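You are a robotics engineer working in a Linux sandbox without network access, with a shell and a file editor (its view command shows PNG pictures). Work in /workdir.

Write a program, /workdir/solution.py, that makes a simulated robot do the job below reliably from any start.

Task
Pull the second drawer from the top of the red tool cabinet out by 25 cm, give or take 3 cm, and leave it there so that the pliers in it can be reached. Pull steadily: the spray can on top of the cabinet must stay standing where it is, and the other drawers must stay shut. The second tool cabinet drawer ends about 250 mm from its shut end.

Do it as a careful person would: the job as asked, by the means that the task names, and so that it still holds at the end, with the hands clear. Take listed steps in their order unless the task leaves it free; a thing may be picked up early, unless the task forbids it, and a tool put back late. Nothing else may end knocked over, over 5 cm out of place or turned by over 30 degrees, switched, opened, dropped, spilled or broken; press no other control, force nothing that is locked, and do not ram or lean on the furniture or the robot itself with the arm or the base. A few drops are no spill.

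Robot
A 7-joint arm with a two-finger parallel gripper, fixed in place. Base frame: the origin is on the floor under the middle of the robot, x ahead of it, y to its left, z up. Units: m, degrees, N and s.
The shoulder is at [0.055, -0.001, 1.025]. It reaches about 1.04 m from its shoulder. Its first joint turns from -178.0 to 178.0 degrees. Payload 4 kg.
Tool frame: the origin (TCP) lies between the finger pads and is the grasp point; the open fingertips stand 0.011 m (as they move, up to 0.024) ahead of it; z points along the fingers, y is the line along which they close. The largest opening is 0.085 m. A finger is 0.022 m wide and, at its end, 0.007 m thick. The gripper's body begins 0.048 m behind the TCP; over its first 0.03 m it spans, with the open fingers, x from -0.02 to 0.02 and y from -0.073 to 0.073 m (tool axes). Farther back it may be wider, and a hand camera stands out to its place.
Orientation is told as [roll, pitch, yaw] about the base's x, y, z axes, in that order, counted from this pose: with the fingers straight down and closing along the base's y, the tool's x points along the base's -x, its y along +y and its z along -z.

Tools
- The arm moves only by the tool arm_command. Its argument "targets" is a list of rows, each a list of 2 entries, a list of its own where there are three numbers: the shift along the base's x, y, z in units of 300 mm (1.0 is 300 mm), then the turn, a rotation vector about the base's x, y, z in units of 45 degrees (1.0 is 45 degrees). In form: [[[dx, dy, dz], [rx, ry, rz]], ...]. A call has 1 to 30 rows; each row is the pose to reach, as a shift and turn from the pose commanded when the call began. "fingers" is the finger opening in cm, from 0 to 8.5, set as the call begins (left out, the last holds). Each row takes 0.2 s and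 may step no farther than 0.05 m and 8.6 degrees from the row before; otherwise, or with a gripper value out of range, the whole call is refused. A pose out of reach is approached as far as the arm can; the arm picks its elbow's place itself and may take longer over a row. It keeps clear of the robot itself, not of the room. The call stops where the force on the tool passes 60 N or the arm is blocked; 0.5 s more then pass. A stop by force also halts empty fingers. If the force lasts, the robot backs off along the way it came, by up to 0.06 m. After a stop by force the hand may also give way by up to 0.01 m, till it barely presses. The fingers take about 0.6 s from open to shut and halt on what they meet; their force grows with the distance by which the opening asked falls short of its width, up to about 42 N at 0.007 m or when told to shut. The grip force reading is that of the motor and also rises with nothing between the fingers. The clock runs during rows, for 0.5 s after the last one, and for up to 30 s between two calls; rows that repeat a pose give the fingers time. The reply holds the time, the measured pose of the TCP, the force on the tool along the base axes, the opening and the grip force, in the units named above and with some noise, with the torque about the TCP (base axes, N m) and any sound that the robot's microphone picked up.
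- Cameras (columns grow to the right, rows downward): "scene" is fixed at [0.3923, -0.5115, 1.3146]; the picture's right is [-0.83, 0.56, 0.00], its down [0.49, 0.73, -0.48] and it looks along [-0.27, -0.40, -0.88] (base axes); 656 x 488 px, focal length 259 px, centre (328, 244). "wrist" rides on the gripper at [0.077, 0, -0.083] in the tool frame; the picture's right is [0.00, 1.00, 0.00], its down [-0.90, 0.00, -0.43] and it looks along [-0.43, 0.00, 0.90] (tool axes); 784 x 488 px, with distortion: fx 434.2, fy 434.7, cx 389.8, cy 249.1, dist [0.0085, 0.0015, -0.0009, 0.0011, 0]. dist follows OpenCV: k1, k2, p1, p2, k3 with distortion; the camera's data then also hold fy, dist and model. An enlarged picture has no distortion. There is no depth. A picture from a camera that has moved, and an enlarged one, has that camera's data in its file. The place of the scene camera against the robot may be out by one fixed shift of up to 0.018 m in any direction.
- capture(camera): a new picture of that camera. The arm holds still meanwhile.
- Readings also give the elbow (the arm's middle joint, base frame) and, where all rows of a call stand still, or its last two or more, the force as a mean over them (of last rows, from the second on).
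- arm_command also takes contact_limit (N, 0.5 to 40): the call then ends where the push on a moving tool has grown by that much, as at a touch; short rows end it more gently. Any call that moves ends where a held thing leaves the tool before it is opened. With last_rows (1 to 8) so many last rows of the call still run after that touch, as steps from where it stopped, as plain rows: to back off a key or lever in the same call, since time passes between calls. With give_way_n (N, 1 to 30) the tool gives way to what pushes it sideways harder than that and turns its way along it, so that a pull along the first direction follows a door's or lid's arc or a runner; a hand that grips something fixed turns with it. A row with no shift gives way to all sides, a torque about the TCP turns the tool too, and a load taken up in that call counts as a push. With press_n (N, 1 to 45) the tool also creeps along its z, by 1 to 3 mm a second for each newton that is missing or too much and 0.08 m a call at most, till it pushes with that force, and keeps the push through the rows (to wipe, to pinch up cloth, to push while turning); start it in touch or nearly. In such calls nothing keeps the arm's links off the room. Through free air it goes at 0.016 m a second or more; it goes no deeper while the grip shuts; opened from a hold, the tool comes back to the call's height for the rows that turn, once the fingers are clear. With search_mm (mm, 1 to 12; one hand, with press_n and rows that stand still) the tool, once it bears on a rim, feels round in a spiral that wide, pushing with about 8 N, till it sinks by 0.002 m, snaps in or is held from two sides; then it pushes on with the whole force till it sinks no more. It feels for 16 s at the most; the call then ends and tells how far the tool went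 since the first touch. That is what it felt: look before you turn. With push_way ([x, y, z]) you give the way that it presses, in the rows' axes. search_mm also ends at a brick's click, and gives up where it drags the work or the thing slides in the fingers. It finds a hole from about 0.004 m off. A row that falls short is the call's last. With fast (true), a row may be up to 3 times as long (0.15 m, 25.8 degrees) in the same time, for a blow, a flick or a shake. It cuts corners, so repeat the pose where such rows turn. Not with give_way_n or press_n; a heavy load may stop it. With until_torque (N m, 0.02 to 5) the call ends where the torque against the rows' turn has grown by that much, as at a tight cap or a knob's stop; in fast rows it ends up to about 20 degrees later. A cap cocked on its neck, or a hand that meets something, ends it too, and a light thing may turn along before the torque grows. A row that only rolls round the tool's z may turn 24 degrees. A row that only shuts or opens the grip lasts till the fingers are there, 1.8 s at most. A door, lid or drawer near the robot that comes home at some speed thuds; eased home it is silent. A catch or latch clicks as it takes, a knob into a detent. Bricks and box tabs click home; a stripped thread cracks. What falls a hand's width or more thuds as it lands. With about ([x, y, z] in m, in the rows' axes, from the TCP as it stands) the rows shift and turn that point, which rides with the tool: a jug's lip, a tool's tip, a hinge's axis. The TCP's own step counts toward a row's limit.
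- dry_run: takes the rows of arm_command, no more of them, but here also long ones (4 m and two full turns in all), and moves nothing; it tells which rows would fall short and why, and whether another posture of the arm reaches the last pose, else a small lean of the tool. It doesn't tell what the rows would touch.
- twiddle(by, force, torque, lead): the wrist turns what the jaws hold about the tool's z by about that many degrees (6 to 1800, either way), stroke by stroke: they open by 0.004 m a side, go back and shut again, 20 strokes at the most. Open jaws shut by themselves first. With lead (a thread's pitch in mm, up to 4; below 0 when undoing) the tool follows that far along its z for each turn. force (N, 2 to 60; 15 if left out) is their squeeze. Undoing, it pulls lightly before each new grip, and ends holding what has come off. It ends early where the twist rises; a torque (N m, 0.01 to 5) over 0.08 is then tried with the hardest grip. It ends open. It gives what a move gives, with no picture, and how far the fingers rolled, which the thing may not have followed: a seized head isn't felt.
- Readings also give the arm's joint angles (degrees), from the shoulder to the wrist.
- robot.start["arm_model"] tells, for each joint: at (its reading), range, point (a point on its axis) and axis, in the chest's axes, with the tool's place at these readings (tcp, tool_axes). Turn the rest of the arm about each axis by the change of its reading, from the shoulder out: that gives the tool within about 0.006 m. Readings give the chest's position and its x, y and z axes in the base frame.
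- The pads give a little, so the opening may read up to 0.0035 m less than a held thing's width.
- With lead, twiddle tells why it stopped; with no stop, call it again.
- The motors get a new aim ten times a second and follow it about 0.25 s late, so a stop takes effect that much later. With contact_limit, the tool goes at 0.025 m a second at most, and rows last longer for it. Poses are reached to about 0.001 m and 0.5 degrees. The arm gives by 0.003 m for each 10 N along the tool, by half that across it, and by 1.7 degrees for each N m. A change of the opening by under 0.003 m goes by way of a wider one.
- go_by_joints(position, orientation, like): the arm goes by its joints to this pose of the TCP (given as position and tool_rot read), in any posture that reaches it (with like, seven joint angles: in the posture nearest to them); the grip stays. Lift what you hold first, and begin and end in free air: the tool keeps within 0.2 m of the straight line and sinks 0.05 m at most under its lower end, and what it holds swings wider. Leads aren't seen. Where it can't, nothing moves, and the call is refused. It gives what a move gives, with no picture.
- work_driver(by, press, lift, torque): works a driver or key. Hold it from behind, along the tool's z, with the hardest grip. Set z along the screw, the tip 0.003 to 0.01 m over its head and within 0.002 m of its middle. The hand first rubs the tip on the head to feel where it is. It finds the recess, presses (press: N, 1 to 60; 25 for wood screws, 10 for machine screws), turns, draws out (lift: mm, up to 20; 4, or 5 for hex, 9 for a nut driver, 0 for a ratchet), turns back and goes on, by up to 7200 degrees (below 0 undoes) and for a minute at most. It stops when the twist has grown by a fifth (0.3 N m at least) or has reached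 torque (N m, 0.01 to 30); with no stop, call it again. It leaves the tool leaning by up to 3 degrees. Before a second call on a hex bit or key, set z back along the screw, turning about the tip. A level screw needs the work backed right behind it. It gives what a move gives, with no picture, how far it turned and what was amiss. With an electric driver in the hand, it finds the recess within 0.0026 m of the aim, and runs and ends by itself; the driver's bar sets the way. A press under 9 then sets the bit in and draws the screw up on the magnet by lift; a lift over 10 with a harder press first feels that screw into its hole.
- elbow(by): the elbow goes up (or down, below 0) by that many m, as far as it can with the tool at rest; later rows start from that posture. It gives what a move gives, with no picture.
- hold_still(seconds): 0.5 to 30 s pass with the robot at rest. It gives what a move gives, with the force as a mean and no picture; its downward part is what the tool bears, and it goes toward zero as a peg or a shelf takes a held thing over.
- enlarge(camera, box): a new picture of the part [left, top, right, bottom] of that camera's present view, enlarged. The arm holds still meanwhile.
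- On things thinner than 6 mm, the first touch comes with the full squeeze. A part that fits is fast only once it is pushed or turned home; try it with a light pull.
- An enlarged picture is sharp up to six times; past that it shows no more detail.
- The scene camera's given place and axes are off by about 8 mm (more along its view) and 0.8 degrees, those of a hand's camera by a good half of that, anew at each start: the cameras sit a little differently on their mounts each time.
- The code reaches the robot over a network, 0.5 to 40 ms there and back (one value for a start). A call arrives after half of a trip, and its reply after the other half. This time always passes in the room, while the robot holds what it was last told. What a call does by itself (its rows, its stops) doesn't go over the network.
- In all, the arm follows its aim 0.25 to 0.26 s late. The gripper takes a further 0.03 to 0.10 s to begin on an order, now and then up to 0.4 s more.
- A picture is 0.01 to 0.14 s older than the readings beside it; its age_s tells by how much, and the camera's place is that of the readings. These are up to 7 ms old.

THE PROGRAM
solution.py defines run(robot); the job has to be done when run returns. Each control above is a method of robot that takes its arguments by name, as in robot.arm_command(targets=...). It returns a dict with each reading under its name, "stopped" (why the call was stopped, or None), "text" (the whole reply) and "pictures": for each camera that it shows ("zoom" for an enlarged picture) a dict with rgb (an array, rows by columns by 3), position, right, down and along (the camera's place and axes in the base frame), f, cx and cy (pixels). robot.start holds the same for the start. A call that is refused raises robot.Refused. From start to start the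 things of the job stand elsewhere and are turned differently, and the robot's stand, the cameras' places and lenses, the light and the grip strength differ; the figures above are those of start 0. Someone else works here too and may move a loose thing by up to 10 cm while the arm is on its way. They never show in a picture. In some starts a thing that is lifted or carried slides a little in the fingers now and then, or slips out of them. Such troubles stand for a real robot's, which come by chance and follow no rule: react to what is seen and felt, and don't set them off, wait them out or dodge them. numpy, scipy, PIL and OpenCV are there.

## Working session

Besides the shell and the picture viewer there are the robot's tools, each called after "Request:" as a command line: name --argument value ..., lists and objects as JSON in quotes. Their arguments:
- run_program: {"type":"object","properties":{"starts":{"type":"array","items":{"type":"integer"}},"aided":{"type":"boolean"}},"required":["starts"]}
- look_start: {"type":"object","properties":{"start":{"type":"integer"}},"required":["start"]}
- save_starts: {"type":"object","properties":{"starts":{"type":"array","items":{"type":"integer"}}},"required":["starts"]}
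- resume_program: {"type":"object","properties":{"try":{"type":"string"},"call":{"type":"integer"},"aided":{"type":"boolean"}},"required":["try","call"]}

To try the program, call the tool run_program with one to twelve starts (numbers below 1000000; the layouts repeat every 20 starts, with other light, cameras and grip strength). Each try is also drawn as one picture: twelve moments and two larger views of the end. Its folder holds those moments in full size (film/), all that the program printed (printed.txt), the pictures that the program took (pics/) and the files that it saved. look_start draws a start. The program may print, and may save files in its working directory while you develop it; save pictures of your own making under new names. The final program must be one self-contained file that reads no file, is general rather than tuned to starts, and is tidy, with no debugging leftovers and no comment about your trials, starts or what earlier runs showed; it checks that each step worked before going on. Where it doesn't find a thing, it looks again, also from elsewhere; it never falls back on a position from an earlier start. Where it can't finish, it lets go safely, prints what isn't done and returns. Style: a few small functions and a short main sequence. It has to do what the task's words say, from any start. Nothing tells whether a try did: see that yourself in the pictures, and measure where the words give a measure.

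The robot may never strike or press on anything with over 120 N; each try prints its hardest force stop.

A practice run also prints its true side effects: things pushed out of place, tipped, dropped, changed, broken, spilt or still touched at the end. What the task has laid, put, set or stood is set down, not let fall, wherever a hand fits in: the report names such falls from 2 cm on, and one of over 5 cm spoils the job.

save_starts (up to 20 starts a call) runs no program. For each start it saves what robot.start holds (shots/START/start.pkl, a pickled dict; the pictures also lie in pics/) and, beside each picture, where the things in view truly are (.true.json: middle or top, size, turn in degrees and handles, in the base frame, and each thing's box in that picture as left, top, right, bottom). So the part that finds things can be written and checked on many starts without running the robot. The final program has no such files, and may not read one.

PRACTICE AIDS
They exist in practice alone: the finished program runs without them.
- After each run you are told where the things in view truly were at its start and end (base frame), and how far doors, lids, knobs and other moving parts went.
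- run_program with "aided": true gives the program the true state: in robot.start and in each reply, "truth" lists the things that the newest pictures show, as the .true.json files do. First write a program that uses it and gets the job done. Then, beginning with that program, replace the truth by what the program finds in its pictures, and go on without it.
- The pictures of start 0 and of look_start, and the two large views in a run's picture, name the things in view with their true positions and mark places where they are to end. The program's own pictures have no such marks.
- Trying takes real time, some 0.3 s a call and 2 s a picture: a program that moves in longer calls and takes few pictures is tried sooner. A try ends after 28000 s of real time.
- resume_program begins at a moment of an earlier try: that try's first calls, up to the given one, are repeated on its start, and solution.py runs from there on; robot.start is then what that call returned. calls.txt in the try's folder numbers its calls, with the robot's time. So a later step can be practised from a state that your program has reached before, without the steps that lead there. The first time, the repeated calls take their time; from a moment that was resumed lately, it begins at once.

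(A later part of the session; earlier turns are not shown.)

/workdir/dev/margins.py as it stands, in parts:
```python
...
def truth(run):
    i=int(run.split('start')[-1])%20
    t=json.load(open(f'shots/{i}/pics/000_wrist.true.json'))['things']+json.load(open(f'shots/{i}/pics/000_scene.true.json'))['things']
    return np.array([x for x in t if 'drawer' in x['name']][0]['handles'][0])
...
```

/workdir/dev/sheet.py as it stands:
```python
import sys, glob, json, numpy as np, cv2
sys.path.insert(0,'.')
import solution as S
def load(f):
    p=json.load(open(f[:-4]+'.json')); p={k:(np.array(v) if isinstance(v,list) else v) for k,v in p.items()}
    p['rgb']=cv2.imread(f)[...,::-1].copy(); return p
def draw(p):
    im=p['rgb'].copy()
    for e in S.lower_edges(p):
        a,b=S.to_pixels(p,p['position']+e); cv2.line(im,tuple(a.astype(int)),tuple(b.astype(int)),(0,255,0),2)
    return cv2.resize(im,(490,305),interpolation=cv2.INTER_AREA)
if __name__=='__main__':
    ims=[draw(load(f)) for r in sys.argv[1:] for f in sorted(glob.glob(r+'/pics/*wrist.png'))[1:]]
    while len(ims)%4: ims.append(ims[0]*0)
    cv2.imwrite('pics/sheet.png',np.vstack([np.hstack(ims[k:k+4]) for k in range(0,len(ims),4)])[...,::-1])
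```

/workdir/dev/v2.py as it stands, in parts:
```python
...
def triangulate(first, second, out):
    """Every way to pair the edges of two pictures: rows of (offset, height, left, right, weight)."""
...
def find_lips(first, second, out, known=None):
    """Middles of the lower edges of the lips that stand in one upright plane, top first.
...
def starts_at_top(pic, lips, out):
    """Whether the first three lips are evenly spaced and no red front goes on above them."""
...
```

View /workdir/pics/sheet.png

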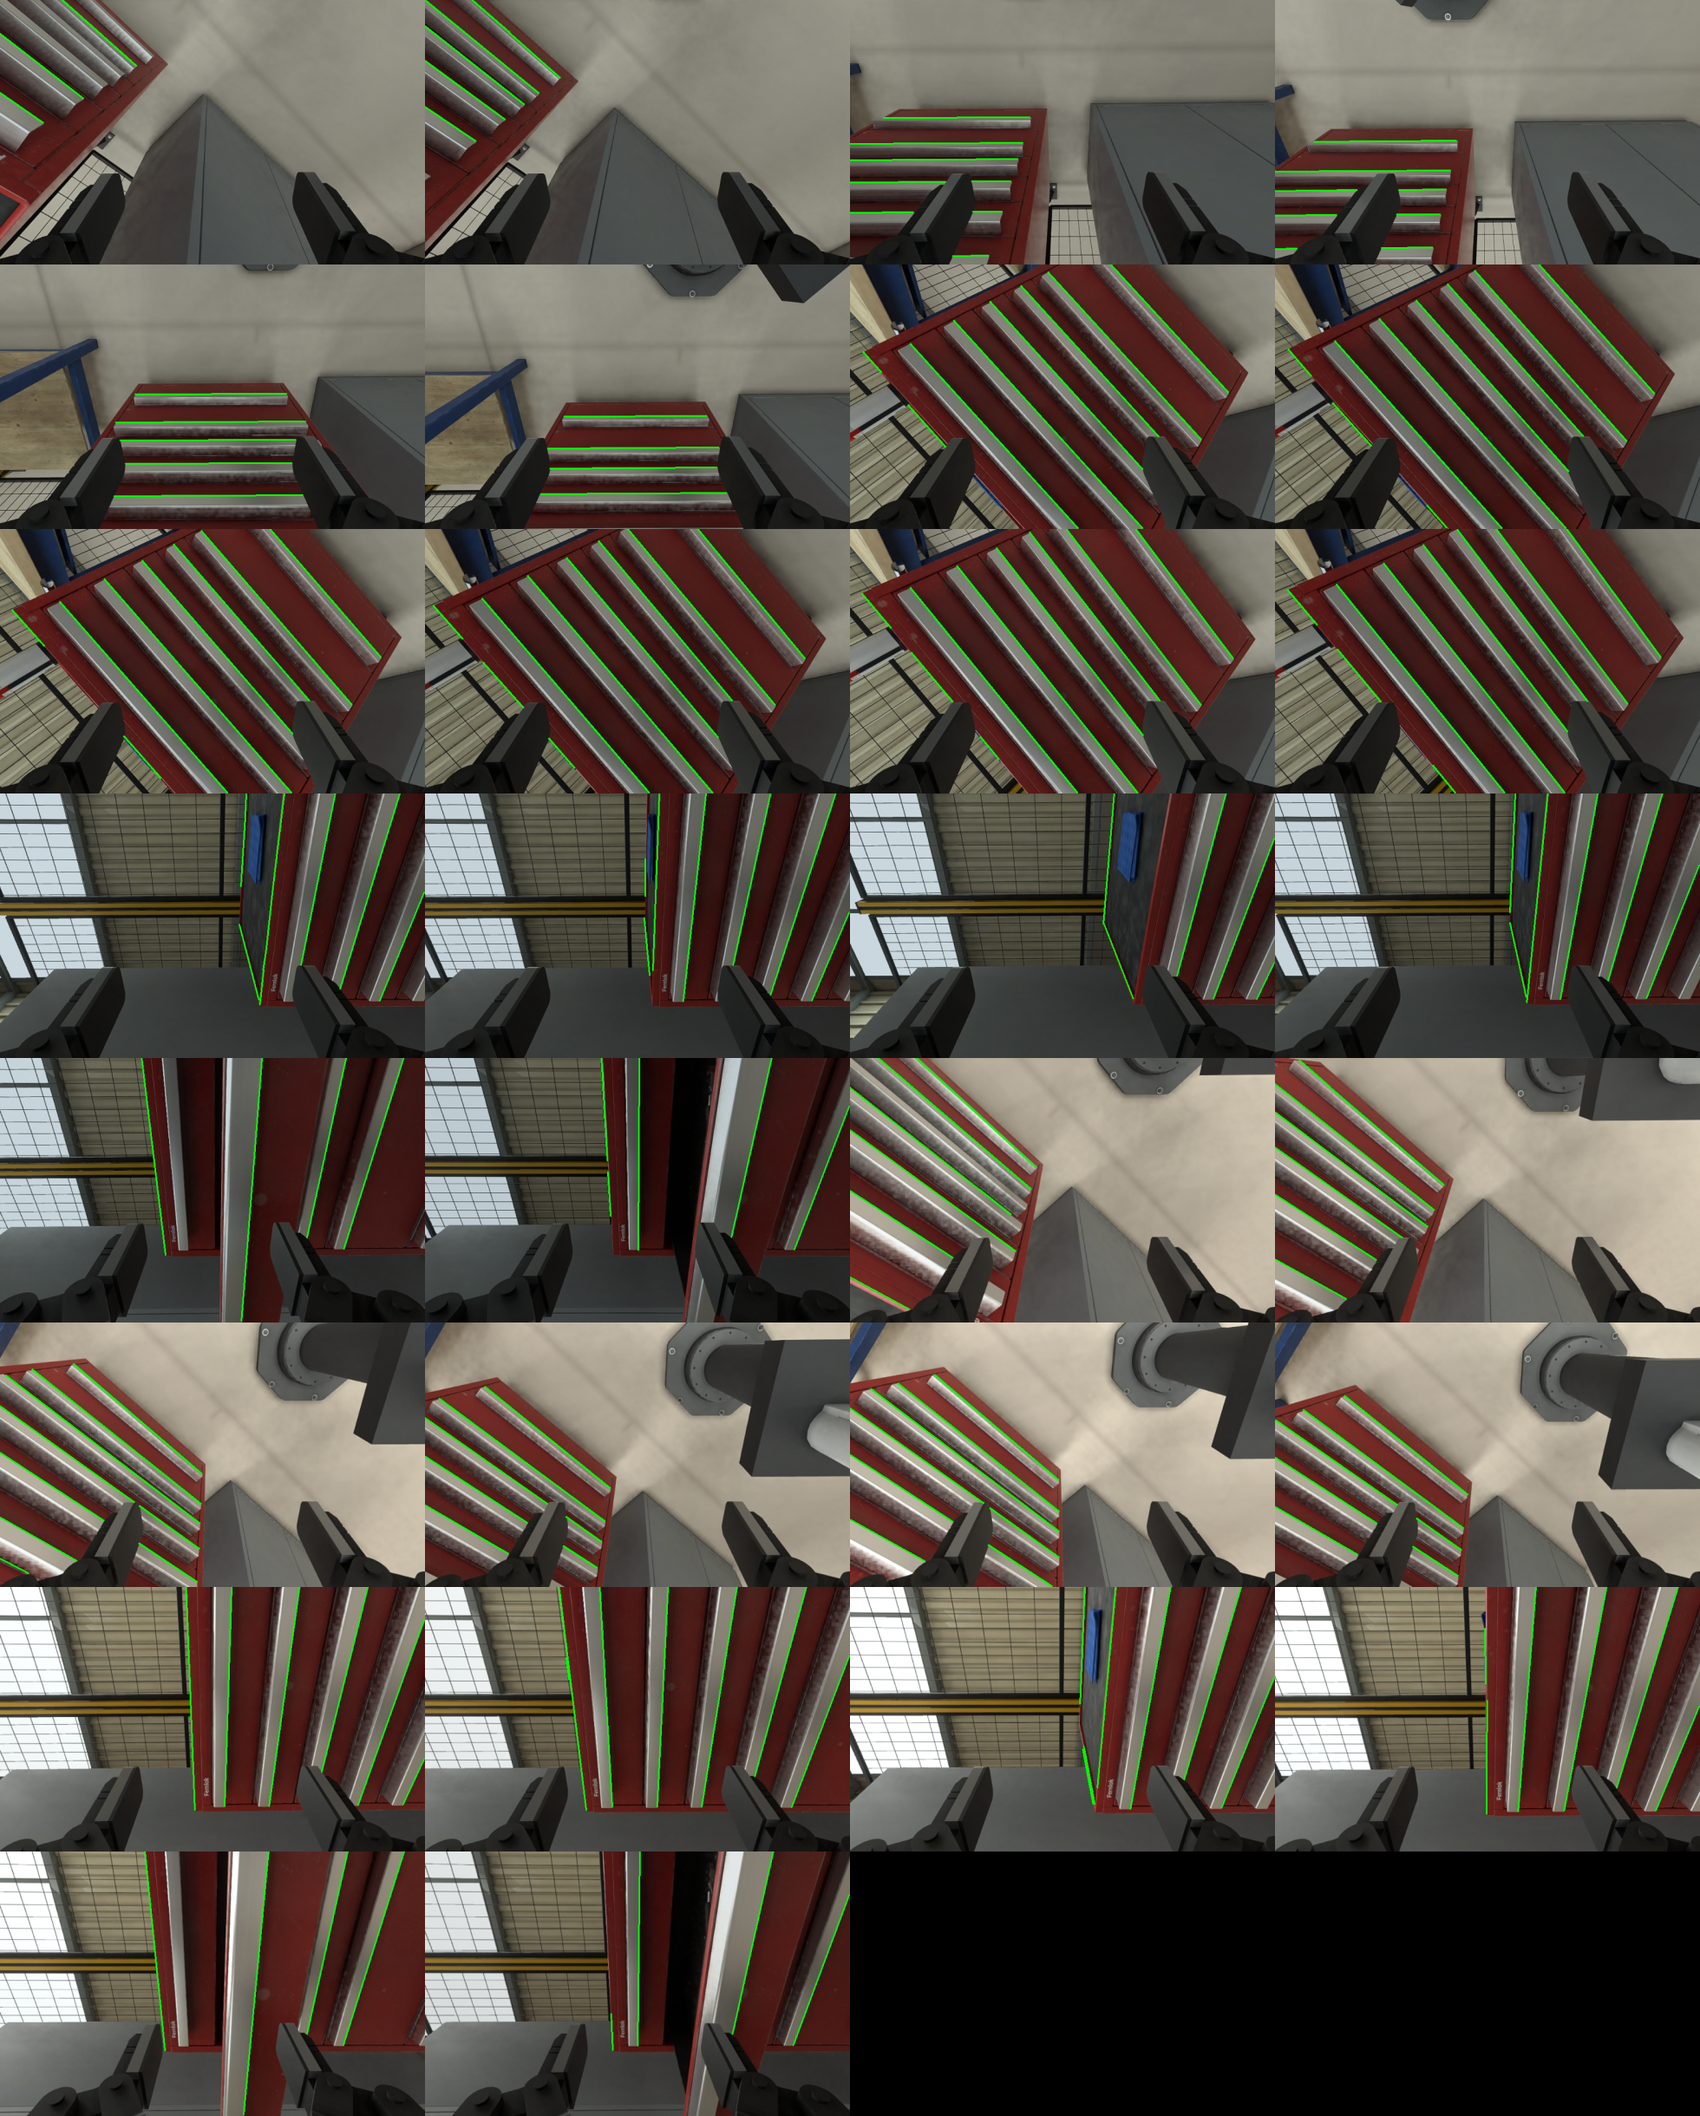

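```bash
cd /workdir; cat > dev/logwrap.py <<'EOF'


_run = run
class Logged:
    def __init__(s, robot):
        s.r, s.Refused, s.start = robot, robot.Refused, robot.start
        print('start', robot.start['position'], robot.start['joint angles'])
    def __getattr__(s, name): return getattr(s.r, name)
    def show(s, tag, r):
        print('  ', tag, np.round(r['position'], 3), r['tool_rot'], r['joint angles'], [l[:230] for l in r['text'].split('\n') if 'reach' in l or 'stop' in l or 'short' in l] or '')
        return r
    def arm_command(s, targets, **k): return s.show(len(targets), s.r.arm_command(targets=targets, **k))
    def go_by_joints(s, **k): return s.show('JOINTS', s.r.go_by_joints(**k))
def run(robot):
    _run(Logged(robot))
EOF
cat dev/v2.py dev/logwrap.py > solution.py
cat > dev/dbg.py <<'EOF'
import sys; sys.path.insert(0,'dev')
from margins import *
np.set_printoptions(precision=3,suppress=True,linewidth=160)
for run in sys.argv[1:]:
    h=truth(run); pics=[load(f) for f in sorted(glob.glob(run+'/pics/*wrist.png'))[1:]]
    for a,b in zip(pics[::2],pics[1::2]):
        if abs(a['along'][2])<0.1 and b['position'][2]<a['position'][2]:
            lips=S.find_lips(a,b,n,known=h); print(run,a['position'][2],[round(float(l[2]),3) for l in lips],S.starts_at_top(a,lips,n))
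            P=S.triangulate(a,b,n); P[:,0]-=h@n; P[:,2:4]-=h@u; print(P[np.abs(P[:,0])<0.06])
EOF
python3 dev/dbg.py runs/009_start9412 runs/009_start57915
```

```text
runs/009_start9412 0.9316 [0.903, 0.809, 0.715, 0.621, 0.529] True
[[-0.04   0.968 -0.342  0.104  1.107]
 [-0.028  0.967 -0.329  0.103  0.091]
 [-0.009  0.809 -0.299  0.102  1.077]
 [-0.011  0.715 -0.299  0.102  0.841]
 [-0.007  0.903 -0.297  0.102  1.079]
 [-0.012  0.621 -0.3    0.101  0.744]
 [-0.011  0.529 -0.298  0.01   0.308]]
runs/009_start9412 1.0469 [0.902, 0.809, 0.716] True
[[-0.008  0.902 -0.299  0.102  1.106]
 [-0.01   0.809 -0.298  0.101  0.891]
 [-0.032  0.969 -0.089  0.1    0.225]
 [-0.042  0.967 -0.206  0.101  0.063]
 [-0.043  0.967 -0.273 -0.069  0.281]
 [-0.042  0.967 -0.341 -0.095  0.167]
 [-0.01   0.716 -0.296  0.101  0.593]]
runs/009_start57915 1.0874 [0.906, 0.813, 0.721] False
[[-0.001  0.813 -0.248  0.111  0.754]
 [-0.002  0.906 -0.284  0.112  0.755]
 [ 0.     0.721 -0.28   0.111  0.573]
 [-0.036  0.971 -0.227  0.114  0.354]
 [ 0.053  0.995 -0.026  0.108  0.122]
 [-0.032  0.972 -0.225  0.114  0.133]
 [-0.034  0.971 -0.226  0.114  0.299]
 [ 0.054  0.995 -0.116  0.028  0.037]
 [-0.029  0.972 -0.32   0.113  0.004]]
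runs/009_start57915 1.1463 [0.906, 0.813, 0.718] True
[[-0.002  0.906 -0.283  0.11   0.824]
 [-0.002  0.813 -0.281  0.108  0.707]
 [-0.002  0.718 -0.281  0.005  0.239]]
```

Request:
run_program --starts '[57915]' --aided true

```text
start 57915: the program ran to its end; ended at 47 s after 49 calls; force stops 0; side effects: none; picture: runs/010_start57915/film.png
truly, at the start (base frame, m): second tool cabinet drawer middle [0.404, -0.758, 0.779], slid to 0.0 (shut 0.0, open 0.375); spray can middle [0.205, -0.982, 1.049], turned -17.0 degrees
truly, at the end (base frame, m): second tool cabinet drawer middle [0.404, -0.758, 0.779], slid to 0.0 (shut 0.0, open 0.375); spray can middle [0.205, -0.982, 1.049], turned -17.0 degrees
truly, parts that move: second tool cabinet drawer slides from 0 (shut) to 375 (open) mm: 0 at the start, 0 to 0 on the way, 0 at the end
, 10.0, 38.2, 93.1, -6.3, 78.9, -144.4] 
   9 [ 0.393 -0.177  1.068] [0.0, -0.2, -44.8] [28.6, 18.3, 76.4, 93.7, -17.9, 82.1, -175.2] 
   4 [ 0.321 -0.107  1.07 ] [0.0, -0.3, -44.8] [66.3, 23.5, 119.0, 107.1, -20.5, 84.8, -168.1] 
   14 [ 0.071 -0.428  1.068] [0.1, -0.1, -45.1] [48.7, -24.2, 119.4, 84.5, 20.9, 83.5, -154.5] 
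   4 [ 0.002 -0.356  1.07 ] [-0.1, -0.2, -45.1] [23.1, -12.4, 113.5, 96.1, 11.5, 78.9, -136.4] 
   25 [ 0.041 -0.401  0.951] [-44.4, -19.6, 0.3] [52.0, -8.9, 175.1, 144.7, -99.8, 35.9, 26.8] ['out of reach, approached as far as the arm can: row 13 (row 13: joint 3, 4 at its end (1 is at the shoulder); short by 0.009 m and 4.0 degrees)']
   13 [ 0.04  -0.403  0.949] [-44.9, -19.5, 1.0] [51.8, -9.9, 175.2, 144.7, -101.1, 36.6, 29.2] ['out of reach, approached as far as the arm can: row 2 (row 2: joint 3, 4 at its end (1 is at the shoulder); short by 0.01 m and 3.0 degrees)']
   12 [ 0.041 -0.406  0.947] [-45.9, -19.5, 2.2] [51.5, -11.4, 175.5, 144.9, -102.7, 38.1, 32.7] ['out of reach, approached as far as the arm can: row 2 (row 2: joint 3, 4 at its end (1 is at the shoulder); short by 0.01 m and 3.0 degrees)']
   12 [ 0.04  -0.408  0.943] [-46.5, -19.9, 3.4] [50.8, -13.2, 175.9, 144.8, -103.0, 39.9, 35.3] ['out of reach, approached as far as the arm can: row 2 (row 2: joint 3, 4 at its end (1 is at the shoulder); short by 0.014 m and 3.0 degrees)']
   12 [ 0.04  -0.411  0.943] [-48.3, -19.5, 5.5] [49.9, -14.6, 176.2, 145.0, -103.7, 42.3, 39.2] ['out of reach, approached as far as the arm can: row 3 (row 3: joint 3, 4 at its end (1 is at the shoulder); short by 0.004 m and 7.0 degrees)']
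   12 [ 0.041 -0.413  0.943] [-49.0, -19.8, 6.3] [49.5, -15.7, 176.3, 145.0, -104.0, 43.5, 40.7] ['out of reach, approached as far as the arm can: row 2 (row 2: joint 3, 4 at its end (1 is at the shoulder); short by 0.005 m and 3.0 degrees)']
   11 [ 0.067 -0.43   1.086] [-90.0, 0.5, 45.6] [15.7, -35.0, 146.3, 134.3, -83.6, 72.5, 73.9] 
   3 [ 0.067 -0.429  1.006] [-90.1, -0.2, 45.4] [19.3, -50.5, 151.2, 135.4, -83.6, 68.2, 89.4] 
   5 [ 0.088 -0.45   1.145] [-89.7, -0.1, 45.4] [16.1, -24.4, 141.3, 131.2, -88.6, 73.4, 61.3] 
   3 [ 0.089 -0.45   1.067] [-90.2, 0.3, 45.4] [21.3, -39.4, 145.7, 135.0, -89.7, 69.0, 80.1] 
   8 [ 0.089 -0.45   1.068] [-90.1, 0.3, 45.4] [21.3, -39.3, 145.7, 134.9, -89.7, 68.9, 79.9] 
   6 [ 0.046 -0.408  1.068] [-90.1, 0.3, 45.3] [11.9, -38.2, 148.9, 134.8, -78.0, 73.6, 76.1] 
Not done: the second drawer's pull wasn't found.
```

```bash
cd /workdir && cat dev/v2.py && cat dev/logwrap.py && ls dev runs
```

```text
"""Pull the second drawer of the red tool cabinet out by 25 cm and leave it there.

Each drawer has a level metal pull whose lip hangs down before the red front. The
wrist camera finds the lips by their lower edges, from two places at a time. The hand
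pinches the second lip from above and below, draws it out and measures the result.
Throughout, `out` is the level unit vector along which the drawers open.
"""
import cv2
import numpy as np
from scipy.spatial.transform import Rotation

UP = np.array([0.0, 0.0, 1.0])
TRAVEL = 0.25       # m, how far the drawer is to stand out
TOLERANCE = 0.015   # m, a larger miss is corrected
LIP_HEIGHT = 0.024  # m
FINGERTIP = 0.024   # m, from the TCP to the tips of the shut fingers
BITE = 0.025        # m, how far the fingertips reach past the lip's face
OPENING = 6.5       # cm, takes one lip and stays clear of its neighbours
RED = 0.33          # least redness of the cabinet's paint


class NotDone(Exception):
    """The job can't be carried on."""


class Arm:
    """Smooth moves to poses in the base frame."""

    def __init__(self, robot):
        self.robot = robot
        self.reading = robot.start

    @property
    def position(self):
        return np.array(self.reading["position"], float)

    @property
    def axes(self):
        turn = Rotation.from_euler("xyz", self.reading["tool_rot"], degrees=True)
        return turn.as_matrix() @ np.diag([-1.0, 1.0, -1.0])

    def glide(self, position, axes=None, speed=0.15, **options):
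        """Go straight to a pose, easing in and out. False if the call was stopped."""
        shift, turn = position - self.position, np.zeros(3)
        if axes is not None:
            turn = Rotation.from_matrix(axes @ self.axes.T).as_rotvec(degrees=True)
        seconds = max(np.linalg.norm(shift) / speed, np.linalg.norm(turn) / 25)
        t = np.linspace(0, 1, int(np.clip(np.ceil(seconds / 0.2), 3, 30)) + 1)[1:]
        rows = [[(s * shift / 0.3).tolist(), (s * turn / 45).tolist()] for s in t * t * (3 - 2 * t)]
        self.reading = self.robot.arm_command(targets=rows, **options)
        return not self.reading["stopped"]

    def move(self, position, axes=None, **options):
        """Glide through what should be free air."""
        if not self.glide(position, axes, **options):
            raise NotDone(f"the arm was held up ({self.reading['stopped']})")

    def grip(self, fingers, **options):
        """Set the opening (cm) on the spot and return the width reached (m)."""
        rows = [[[0, 0, 0], [0, 0, 0]]] * 8
        self.reading = self.robot.arm_command(targets=rows, fingers=fingers, **options)
        return self.reading["grip_width"]

    def look(self, position=None, axes=None):
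        """A wrist picture taken at rest, from the given pose or from here."""
        if position is not None:
            self.move(position, axes)
        self.reading = self.robot.hold_still(seconds=0.5)
        return self.robot.capture(camera="wrist")["pictures"]["wrist"]


# ---------------------------------------------------------------- seeing

def unit(vectors):
    return vectors / np.linalg.norm(vectors, axis=-1, keepdims=True)


def optics(pic):
    """Camera matrix, distortion and the camera's axes as rows."""
    matrix = np.array([[pic["f"], 0, pic["cx"]], [0, pic.get("fy", pic["f"]), pic["cy"]], [0, 0, 1.0]])
    return matrix, np.array(pic.get("dist", [0] * 5), float), np.array([pic["right"], pic["down"], pic["along"]])


def to_rays(pic, pixels):
    matrix, dist, axes = optics(pic)
    xy = cv2.undistortPoints(np.array(pixels, float)[:, None], matrix, dist)[:, 0]
    return unit(np.column_stack([xy, np.ones(len(xy))]) @ axes)


def to_pixels(pic, points):
    matrix, dist, axes = optics(pic)
    return cv2.projectPoints((points - pic["position"]) @ axes.T, np.zeros(3), np.zeros(3), matrix, dist)[0][:, 0]


def median_colour(pic, pixels):
    samples = cv2.remap(pic["rgb"], pixels[:, None].astype(np.float32), None, cv2.INTER_LINEAR)
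    return np.median(samples[:, 0], axis=0)


def redness(rgb):
    return (rgb[0] - max(rgb[1:])) / (rgb[0] + 10)


def lower_edges(pic):
    """Straight edges with red paint under them and bright metal above, as pairs of end rays."""
    segments = cv2.createLineSegmentDetector().detect(pic["rgb"][..., 1].copy())[0]
    edges = []
    for a, b in [] if segments is None else segments.reshape(-1, 2, 2):
        if np.linalg.norm(b - a) < 40:
            continue
        aside = 3 * unit(np.array([b[1] - a[1], a[0] - b[0]]))
        ray_a, ray_b, ray_aside = to_rays(pic, [a, b, a + aside])
        normal = unit(np.cross(ray_a, ray_b))
        upward = aside * np.sign((normal @ ray_aside) * normal[2])
        above, below = (median_colour(pic, np.linspace(a, b, 20) + step) for step in (upward, -upward))
        upright = abs(normal[2]) < 0.15
        if not upright and redness(below) > RED > redness(above) and above[1] > 1.5 * below[1]:
            edges.append((ray_a, ray_b))
    return np.reshape(edges, (-1, 2, 3))


def opening_direction(pic):
    """`out`, from the level direction that most of the edges share; None without such edges."""
    edges = lower_edges(pic)
    if len(edges) < 2:
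        return None
    normals = np.cross(edges[:, 0], edges[:, 1])
    angles = np.radians(np.arange(0, 180, 0.1))
    directions = np.column_stack([np.cos(angles), np.sin(angles), 0 * angles])
    votes = np.exp(-(directions @ unit(normals).T / 0.01) ** 2) * np.linalg.norm(normals, axis=1)
    best = votes.sum(axis=1).argmax()
    out = np.cross(directions[best], UP)
    return -out if votes[best] @ (edges[:, 0] @ out) > 0 else out


def front_edges(pic, out):
    """The edges that run along the front, their rays scaled to come 1 m nearer to it."""
    edges = lower_edges(pic)
    along = np.abs(unit(np.cross(edges[:, 0], edges[:, 1])) @ np.cross(UP, out)) < 0.03
    edges = edges[along & (edges @ out < -0.05).all(axis=1)]
    return edges / -(edges @ out)[..., None]


def triangulate(first, second, out):
    """Every way to pair the edges of two pictures: rows of (offset, height, left, right, weight)."""
    side = np.cross(UP, out)
    eye_a, eye_b = first["position"], second["position"]
    baseline = eye_b - eye_a
    edges_b = front_edges(second, out)
    pairs = []
    for a in front_edges(first, out):
        for b in edges_b:
            slope_a, slope_b = a[:, 2].mean(), b[:, 2].mean()
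            if abs(slope_a - slope_b) < 0.01:
                continue
            distance = (baseline[2] + slope_b * (baseline @ out)) / (slope_a - slope_b)
            ends_a, ends_b = eye_a + distance * a, eye_b + (distance + baseline @ out) * b
            lefts, rights = np.sort([ends_a @ side, ends_b @ side], axis=1).T
            overlap = rights.min() - lefts.max()
            if 0.1 < distance < 1.2 and overlap > 0:
                pairs.append((ends_a[0] @ out, ends_a[:, 2].mean(), lefts.min(), rights.max(), overlap / distance))
    return np.reshape(pairs, (-1, 5))


def find_lips(first, second, out, known=None):
    """Middles of the lower edges of the lips that stand in one upright plane, top first.

    A `known` lip tells about where that plane is, and where the lips have their middle.
    """
    side = np.cross(UP, out)
    pairs = triangulate(first, second, out)
    if known is not None:
        pairs = pairs[np.abs(pairs[:, 0] - known @ out) < 0.1]
    if not len(pairs):
        return []
    distances = first["position"] @ out - pairs[:, 0]
    coplanar = np.abs(distances / distances[:, None] - 1) < 0.04
    offsets, heights, lefts, rights, _ = pairs[coplanar[(coplanar @ pairs[:, 4]).argmax()]].T
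    middle = (lefts.min() + rights.max()) / 2 if known is None else known @ side
    heights = np.sort(heights)[::-1]
    groups = np.split(heights, np.flatnonzero(-np.diff(heights) > LIP_HEIGHT) + 1)
    return [np.median(offsets) * out + middle * side + np.median(group) * UP for group in groups]


def starts_at_top(pic, lips, out):
    """Whether the first three lips are evenly spaced and no red front goes on above them."""
    if len(lips) < 3:
        return False
    pitch = lips[0][2] - lips[1][2]
    if abs(pitch / (lips[1][2] - lips[2][2]) - 1) > 0.2:
        return False
    stretch = np.outer(np.linspace(-0.15, 0.05, 25), np.cross(UP, out))
    for rise in np.linspace(1.0, 1.6, 12) * pitch:
        pixels = to_pixels(pic, lips[0] + rise * UP + stretch)
        in_view = ((pixels >= 0) & (pixels < pic["rgb"].shape[1::-1])).all()
        if not in_view or redness(median_colour(pic, pixels)) > RED:
            return False
    return True


# ---------------------------------------------------------------- acting

def facing(out):
    """Tool axes with the fingers level toward the front, closing vertically."""
    return np.column_stack([np.cross(UP, out), -UP, -out])


def find_cabinet(arm):
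    """Look down on the front until the hand is before its middle; gives `out` and the highest lip seen."""
    turns = [-45, 90, 45, 45, 45]
    for _ in range(10):
        first = arm.look()
        out = opening_direction(first)
        lips = [] if out is None else find_lips(first, arm.look(arm.position + 0.1 * out), out)
        if len(lips) >= 3:
            if abs((lips[0] - arm.position) @ np.cross(UP, out)) < 0.04:
                return out, lips[0]
            arm.move(np.append((lips[0] + 0.3 * out)[:2], arm.position[2]))
        elif turns:
            turn = Rotation.from_rotvec(turns.pop(0) * UP, degrees=True)
            arm.move(arm.position, turn.as_matrix() @ arm.axes)
        else:
            break
    raise NotDone("the red tool cabinet wasn't found")


def feel_lip(arm, lip, out):
    """Touch the lip with shut fingers; gives the TCP's place for holding it, None if nothing is there."""
    face = lip + LIP_HEIGHT / 2 * UP
    arm.move(face + (FINGERTIP + 0.03) * out, facing(out), fingers=0)
    missed = arm.glide(face + (FINGERTIP - 0.025) * out, speed=0.008, contact_limit=4)
    error = (arm.position - face) @ out - FINGERTIP
    arm.move(arm.position + 0.04 * out)
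    return None if missed or abs(error) > 0.025 else face + (error + FINGERTIP - BITE) * out


def find_second_drawer(arm, out, seen):
    """Count the lips from the top; gives the second one as seen, and the TCP's place for holding it."""
    for rise in (0.04, 0.0, -0.04, 0.1, 0.16):
        stand = seen + 0.28 * out + rise * UP
        upper = arm.look(stand + 0.08 * UP, facing(out))
        lips = find_lips(upper, arm.look(stand, facing(out)), out, known=seen)
        if starts_at_top(upper, lips, out):
            hold = feel_lip(arm, lips[1], out)
            if hold is not None:
                return lips[1], hold
            arm.grip(8.5)
        seen = max([seen] + lips, key=lambda lip: lip[2])
    raise NotDone("the second drawer's pull wasn't found")


def take_hold(arm, hold, out):
    """Slip the fingers over the lip and pinch it, letting the hand centre itself."""
    arm.move(hold + 0.05 * out, facing(out), fingers=OPENING)
    if not arm.glide(hold, speed=0.015, contact_limit=6):
        return False
    return abs(arm.grip(0, give_way_n=3) - LIP_HEIGHT) < 0.008


def let_go(arm):
    """Open the fingers and draw them straight back. False if they didn't come free."""
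    opened = arm.grip(OPENING) > 2 * LIP_HEIGHT
    return opened and arm.glide(arm.position - 0.06 * arm.axes[:, 2], speed=0.05)


def measure_travel(arm, lip, out):
    """How far the lip now stands out from its shut place, seen from clear of the drawer."""
    for rise in (0.04, 0.01, 0.07):
        stand = lip + (TRAVEL + 0.12) * out + rise * UP
        lower = arm.look(stand, facing(out))
        pairs = triangulate(lower, arm.look(stand + 0.06 * UP, facing(out)), out)
        travels = pairs[:, 0] - lip @ out
        fits = (np.abs(pairs[:, 1] - lip[2]) < 0.007) & (travels > -0.02) & (travels < TRAVEL + 0.07)
        if fits.any():
            return travels[fits][pairs[fits, 4].argmax()]
    raise NotDone("the drawer's pull was lost from sight, so its travel is unchecked")


def open_drawer(arm, lip, hold, out):
    """Draw the drawer out, taking hold anew while it stands wrong; gives the measured travel."""
    travel = 0.0
    for _ in range(4):
        if take_hold(arm, hold + travel * out, out):
            arm.glide(arm.position + (TRAVEL - travel) * out, speed=0.04, give_way_n=6, contact_limit=30)
        if not let_go(arm):
            raise NotDone("the hand didn't come free of the pull")
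        travel = measure_travel(arm, lip, out)
        if abs(travel - TRAVEL) <= TOLERANCE:
            return travel
    raise NotDone(f"the second drawer stands {travel * 1000:.0f} mm out instead of {TRAVEL * 1000:.0f}")


def run(robot):
    arm = Arm(robot)
    try:
        out, seen = find_cabinet(arm)
        lip, hold = find_second_drawer(arm, out, seen)
        travel = open_drawer(arm, lip, hold, out)
        print(f"Done: the second drawer stands {travel * 1000:.0f} mm out.")
    except (NotDone, robot.Refused) as reason:
        let_go(arm)
        print(f"Not done: {reason}.")


_run = run
class Logged:
    def __init__(s, robot):
        s.r, s.Refused, s.start = robot, robot.Refused, robot.start
        print('start', robot.start['position'], robot.start['joint angles'])
    def __getattr__(s, name): return getattr(s.r, name)
    def show(s, tag, r):
        print('  ', tag, np.round(r['position'], 3), r['tool_rot'], r['joint angles'], [l[:230] for l in r['text'].split('\n') if 'reach' in l or 'stop' in l or 'short' in l] or '')
        return r
    def arm_command(s, targets, **k): return s.show(len(targets), s.r.arm_command(targets=targets, **k))
    def go_by_joints(s, **k): return s.show('JOINTS', s.r.go_by_joints(**k))
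def run(robot):
    _run(Logged(robot))
dev:
base.py
dbg.py
geo.py
logwrap.py
m1.py
margins.py
sheet.py
stress.py
t1.py
top.py
v1.py
v2.py
vis.py

runs:
002_start1
003_start11
004_start11
005_start15
005_start8
006_start0
006_start15
006_start8
006_start9
007_start101
007_start102
007_start103
007_start104
007_start105
007_start106
007_start107
007_start110
007_start113
007_start116
007_start118
007_start119
008_start1
008_start10
008_start15
008_start9
009_start13514
009_start24617
009_start35708
009_start46809
009_start5200
009_start57915
009_start68003
009_start7311
009_start79104
009_start81213
009_start92316
009_start9412
010_start57915
```

```bash
cd /workdir && cat runs/010_start57915/printed.txt | cut -c1-330; ls runs/010_start57915 runs/010_start57915/pics; cat dev/sheet.py dev/dbg.py dev/margins.py dev/stress.py
```

```text
start [0.4637, -0.2473, 1.0684] [-8.1, 24.7, 38.0, 75.0, -14.9, 85.3, -135.4]
   4 [ 0.392 -0.177  1.068] [-0.1, -0.1, 0.0] [3.4, 10.0, 38.2, 93.1, -6.3, 78.9, -144.4] 
   9 [ 0.393 -0.177  1.068] [0.0, -0.2, -44.8] [28.6, 18.3, 76.4, 93.7, -17.9, 82.1, -175.2] 
   4 [ 0.321 -0.107  1.07 ] [0.0, -0.3, -44.8] [66.3, 23.5, 119.0, 107.1, -20.5, 84.8, -168.1] 
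   14 [ 0.071 -0.428  1.068] [0.1, -0.1, -45.1] [48.7, -24.2, 119.4, 84.5, 20.9, 83.5, -154.5] 
   4 [ 0.002 -0.356  1.07 ] [-0.1, -0.2, -45.1] [23.1, -12.4, 113.5, 96.1, 11.5, 78.9, -136.4] 
   25 [ 0.041 -0.401  0.951] [-44.4, -19.6, 0.3] [52.0, -8.9, 175.1, 144.7, -99.8, 35.9, 26.8] ['out of reach, approached as far as the arm can: row 13 (row 13: joint 3, 4 at its end (1 is at the shoulder); short by 0.009 m and 4.0 degrees)']
   13 [ 0.04  -0.403  0.949] [-44.9, -19.5, 1.0] [51.8, -9.9, 175.2, 144.7, -101.1, 36.6, 29.2] ['out of reach, approached as far as the arm can: row 2 (row 2: joint 3, 4 at its end (1 is at the shoulder); short by 0.01 m and 3.0 degrees)']
   12 [ 0.041 -0.406  0.947] [-45.9, -19.5, 2.2] [51.5, -11.4, 175.5, 144.9, -102.7, 38.1, 32.7] ['out of reach, approached as far as the arm can: row 2 (row 2: joint 3, 4 at its end (1 is at the shoulder); short by 0.01 m and 3.0 degrees)']
   12 [ 0.04  -0.408  0.943] [-46.5, -19.9, 3.4] [50.8, -13.2, 175.9, 144.8, -103.0, 39.9, 35.3] ['out of reach, approached as far as the arm can: row 2 (row 2: joint 3, 4 at its end (1 is at the shoulder); short by 0.014 m and 3.0 degrees)']
   12 [ 0.04  -0.411  0.943] [-48.3, -19.5, 5.5] [49.9, -14.6, 176.2, 145.0, -103.7, 42.3, 39.2] ['out of reach, approached as far as the arm can: row 3 (row 3: joint 3, 4 at its end (1 is at the shoulder); short by 0.004 m and 7.0 degrees)']
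   12 [ 0.041 -0.413  0.943] [-49.0, -19.8, 6.3] [49.5, -15.7, 176.3, 145.0, -104.0, 43.5, 40.7] ['out of reach, approached as far as the arm can: row 2 (row 2: joint 3, 4 at its end (1 is at the shoulder); short by 0.005 m and 3.0 degrees)']
   11 [ 0.067 -0.43   1.086] [-90.0, 0.5, 45.6] [15.7, -35.0, 146.3, 134.3, -83.6, 72.5, 73.9] 
   3 [ 0.067 -0.429  1.006] [-90.1, -0.2, 45.4] [19.3, -50.5, 151.2, 135.4, -83.6, 68.2, 89.4] 
   5 [ 0.088 -0.45   1.145] [-89.7, -0.1, 45.4] [16.1, -24.4, 141.3, 131.2, -88.6, 73.4, 61.3] 
   3 [ 0.089 -0.45   1.067] [-90.2, 0.3, 45.4] [21.3, -39.4, 145.7, 135.0, -89.7, 69.0, 80.1] 
   8 [ 0.089 -0.45   1.068] [-90.1, 0.3, 45.4] [21.3, -39.3, 145.7, 134.9, -89.7, 68.9, 79.9] 
   6 [ 0.046 -0.408  1.068] [-90.1, 0.3, 45.3] [11.9, -38.2, 148.9, 134.8, -78.0, 73.6, 76.1] 
Not done: the second drawer's pull wasn't found.
runs/010_start57915:
calls.txt
film
film.png
pics
printed.txt
solution.py

runs/010_start57915/pics:
000_scene.json
000_scene.png
000_wrist.json
000_wrist.png
002_wrist.json
002_wrist.png
005_wrist.json
005_wrist.png
009_wrist.json
009_wrist.png
012_wrist.json
012_wrist.png
016_wrist.json
016_wrist.png
019_wrist.json
019_wrist.png
023_wrist.json
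023_wrist.png
026_wrist.json
026_wrist.png
029_wrist.json
029_wrist.png
033_wrist.json
033_wrist.png
036_wrist.json
036_wrist.png
040_wrist.json
040_wrist.png
043_wrist.json
043_wrist.png
047_wrist.json
047_wrist.png
050_wrist.json
050_wrist.png
053_wrist.json
053_wrist.png
import sys, glob, json, numpy as np, cv2
sys.path.insert(0,'.')
import solution as S
def load(f):
    p=json.load(open(f[:-4]+'.json')); p={k:(np.array(v) if isinstance(v,list) else v) for k,v in p.items()}
    p['rgb']=cv2.imread(f)[...,::-1].copy(); return p
def draw(p):
    im=p['rgb'].copy()
    for e in S.lower_edges(p):
        a,b=S.to_pixels(p,p['position']+e); cv2.line(im,tuple(a.astype(int)),tuple(b.astype(int)),(0,255,0),2)
    return cv2.resize(im,(490,305),interpolation=cv2.INTER_AREA)
if __name__=='__main__':
    ims=[draw(load(f)) for r in sys.argv[1:] for f in sorted(glob.glob(r+'/pics/*wrist.png'))[1:]]
    while len(ims)%4: ims.append(ims[0]*0)
    cv2.imwrite('pics/sheet.png',np.vstack([np.hstack(ims[k:k+4]) for k in range(0,len(ims),4)])[...,::-1])
import sys; sys.path.insert(0,'dev')
from margins import *
np.set_printoptions(precision=3,suppress=True,linewidth=160)
for run in sys.argv[1:]:
    h=truth(run); pics=[load(f) for f in sorted(glob.glob(run+'/pics/*wrist.png'))[1:]]
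    for a,b in zip(pics[::2],pics[1::2]):
        if abs(a['along'][2])<0.1 and b['position'][2]<a['position'][2]:
            lips=S.find_lips(a,b,n,known=h); print(run,a['position'][2],[round(float(l[2]),3) for l in lips],S.starts_at_top(a,lips,n))
            P=S.triangulate(a,b,n); P[:,0]-=h@n; P[:,2:4]-=h@u; print(P[np.abs(P[:,0])<0.06])
import sys, glob, json, re, numpy as np, cv2
sys.path.insert(0,'.'); sys.path.insert(0,'dev')
import solution as S
from sheet import load
n=np.array([-1,1,0])/2**.5; u=np.cross(S.UP,n)
def truth(run):
    i=int(run.split('start')[-1])%20
    t=json.load(open(f'shots/{i}/pics/000_wrist.true.json'))['things']+json.load(open(f'shots/{i}/pics/000_scene.true.json'))['things']
    return np.array([x for x in t if 'drawer' in x['name']][0]['handles'][0])
def stats(pic,h,travel):
    res=[]
    for k in range(5):
        z=0.8105+0.0935*(1-k); o=h*[1,1,0]+n*(0.002+(travel if k==1 else 0))+z*S.UP
        if travel and k>1: continue
        px=S.to_pixels(pic,o+np.outer(np.linspace(-0.12,0.05,20),u))
        if not((px>10)&(px<[774,478])).all(): continue
        g=[S.median_colour(pic,px+[d,0]) for d in range(-14,15)]
        G=np.array([c[1] for c in g]); j=np.argmin(np.diff(G)[4:-4])+4
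        ab,be=g[j-2],g[j+4]
        res.append((k,round(S.redness(be),2),round(S.redness(ab),2),round(ab[1]/max(be[1],1),1),be.astype(int).tolist()))
    return res
if __name__=='__main__':
  allst=[]
  for run in sys.argv[1:]:
    h=truth(run); pics=[load(f) for f in sorted(glob.glob(run+'/pics/*wrist.png'))[1:]]
    line=run+' '
    for a,b in zip(pics[::2],pics[1::2]):
        down=a['along'][2]<-0.5
        if down:
            out=S.opening_direction(a); lips=S.find_lips(a,b,out)
            line+=f"| C yaw{np.degrees(np.arctan2(out[1],out[0]))-135:+.1f} n{len(lips)} "+(f"s{(lips[0]-h)@n*1000:+.0f} u{(lips[0]-h)@u*1000:+.0f} z{lips[0][2]:.3f} " if lips else '')
        elif b['position'][2]<a['position'][2]:
            lips=S.find_lips(a,b,out,known=h)
            line+=f"| F n{len(lips)} s{(lips[1]-h)@n*1000-2:+.0f} dz{(lips[1][2]-0.8105)*1000:+.0f} top{lips[0][2]:.3f} "
            allst+=[(run,'F')+s for p in (a,b) for s in stats(p,h,0)]
            lip=lips[1]
        else:
            P=S.triangulate(a,b,out); ok=np.abs(P[:,1]-lip[2])<0.015
            line+='| M '+str([(round((p[0]-lip@out)*1000),round((p[1]-lip[2])*1000,1),round(p[4],2)) for p in P[ok].tolist()])
            allst+=[(run,'M')+s for p in (a,b) for s in stats(p,h,0.247)]
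    print(line.replace('np.float64',''))
  for key,name in ((lambda s:s[3],'below'),(lambda s:-s[4],'above'),(lambda s:s[5],'ratio')):
    for ph,ks in (('F',range(5)),('M',[0]),('M',[1])):
        print(name,ph,ks,[(s[0][-3:],s[2],float(s[3]),float(s[4]),float(s[5]),s[6]) for s in sorted([s for s in allst if s[1]==ph and s[2] in ks],key=key)[:3]])
import sys; sys.path.insert(0,'dev')
from margins import *
from collections import Counter
rng=np.random.default_rng(1)
def spoil(p,g,cast,blur,noise,gam):
    x=(p['rgb']/255.)**gam*g*cast
    x=cv2.GaussianBlur(x,(0,0),blur)*255+rng.normal(0,noise,x.shape[:2]+(1,))+rng.normal(0,noise/2,x.shape)
    return {**p,'rgb':np.clip(x,0,255).astype(np.uint8)}
C=Counter()
for run in sys.argv[1:]:
    h=truth(run); pics=[load(f) for f in sorted(glob.glob(run+'/pics/*wrist.png'))[1:]]
    for rep in range(6):
        par=(np.exp(rng.uniform(-0.5,0.4)),np.exp(rng.uniform(-0.1,0.1,3)),rng.uniform(0.3,1.2),rng.uniform(0,4),rng.uniform(0.85,1.15))
        for a,b in zip(pics[::2],pics[1::2]):
            a,b=spoil(a,*par),spoil(b,*par)
            if a['along'][2]<-0.5:
                out=S.opening_direction(a); lips=[] if out is None else S.find_lips(a,b,out)
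                r='C again' if len(lips)<3 else 'C ok' if abs((lips[0]-h)@n)<0.04 and out@n>np.cos(np.radians(1.5)) else 'C WRONG'
            elif b['position'][2]<a['position'][2]:
                lips=S.find_lips(a,b,n,known=h)
                r='F again' if not S.starts_at_top(a,lips,n) else 'F ok' if abs(lips[1][2]-0.8105)<0.01 and abs((lips[1]-h)@n-0.002)<0.018 else 'F WRONG'
            else:
                P=S.triangulate(a,b,n); tr=P[:,0]-h@n-0.002; ok=(np.abs(P[:,1]-0.8105)<0.009)&(tr>-0.02)&(tr<0.32)
                r='M again' if not ok.any() else 'M ok' if abs(tr[ok][P[ok,4].argmax()]-0.247)<0.014 else 'M WRONG'
            C[r]+=1
            if 'ok' not in r: print(run,r,round(a['position'][2],2),[np.round(x,2) for x in par], [np.round(l-h,3) for l in lips] if 'WRONG' in r else len(lips))
print(sorted(C.items()))
```

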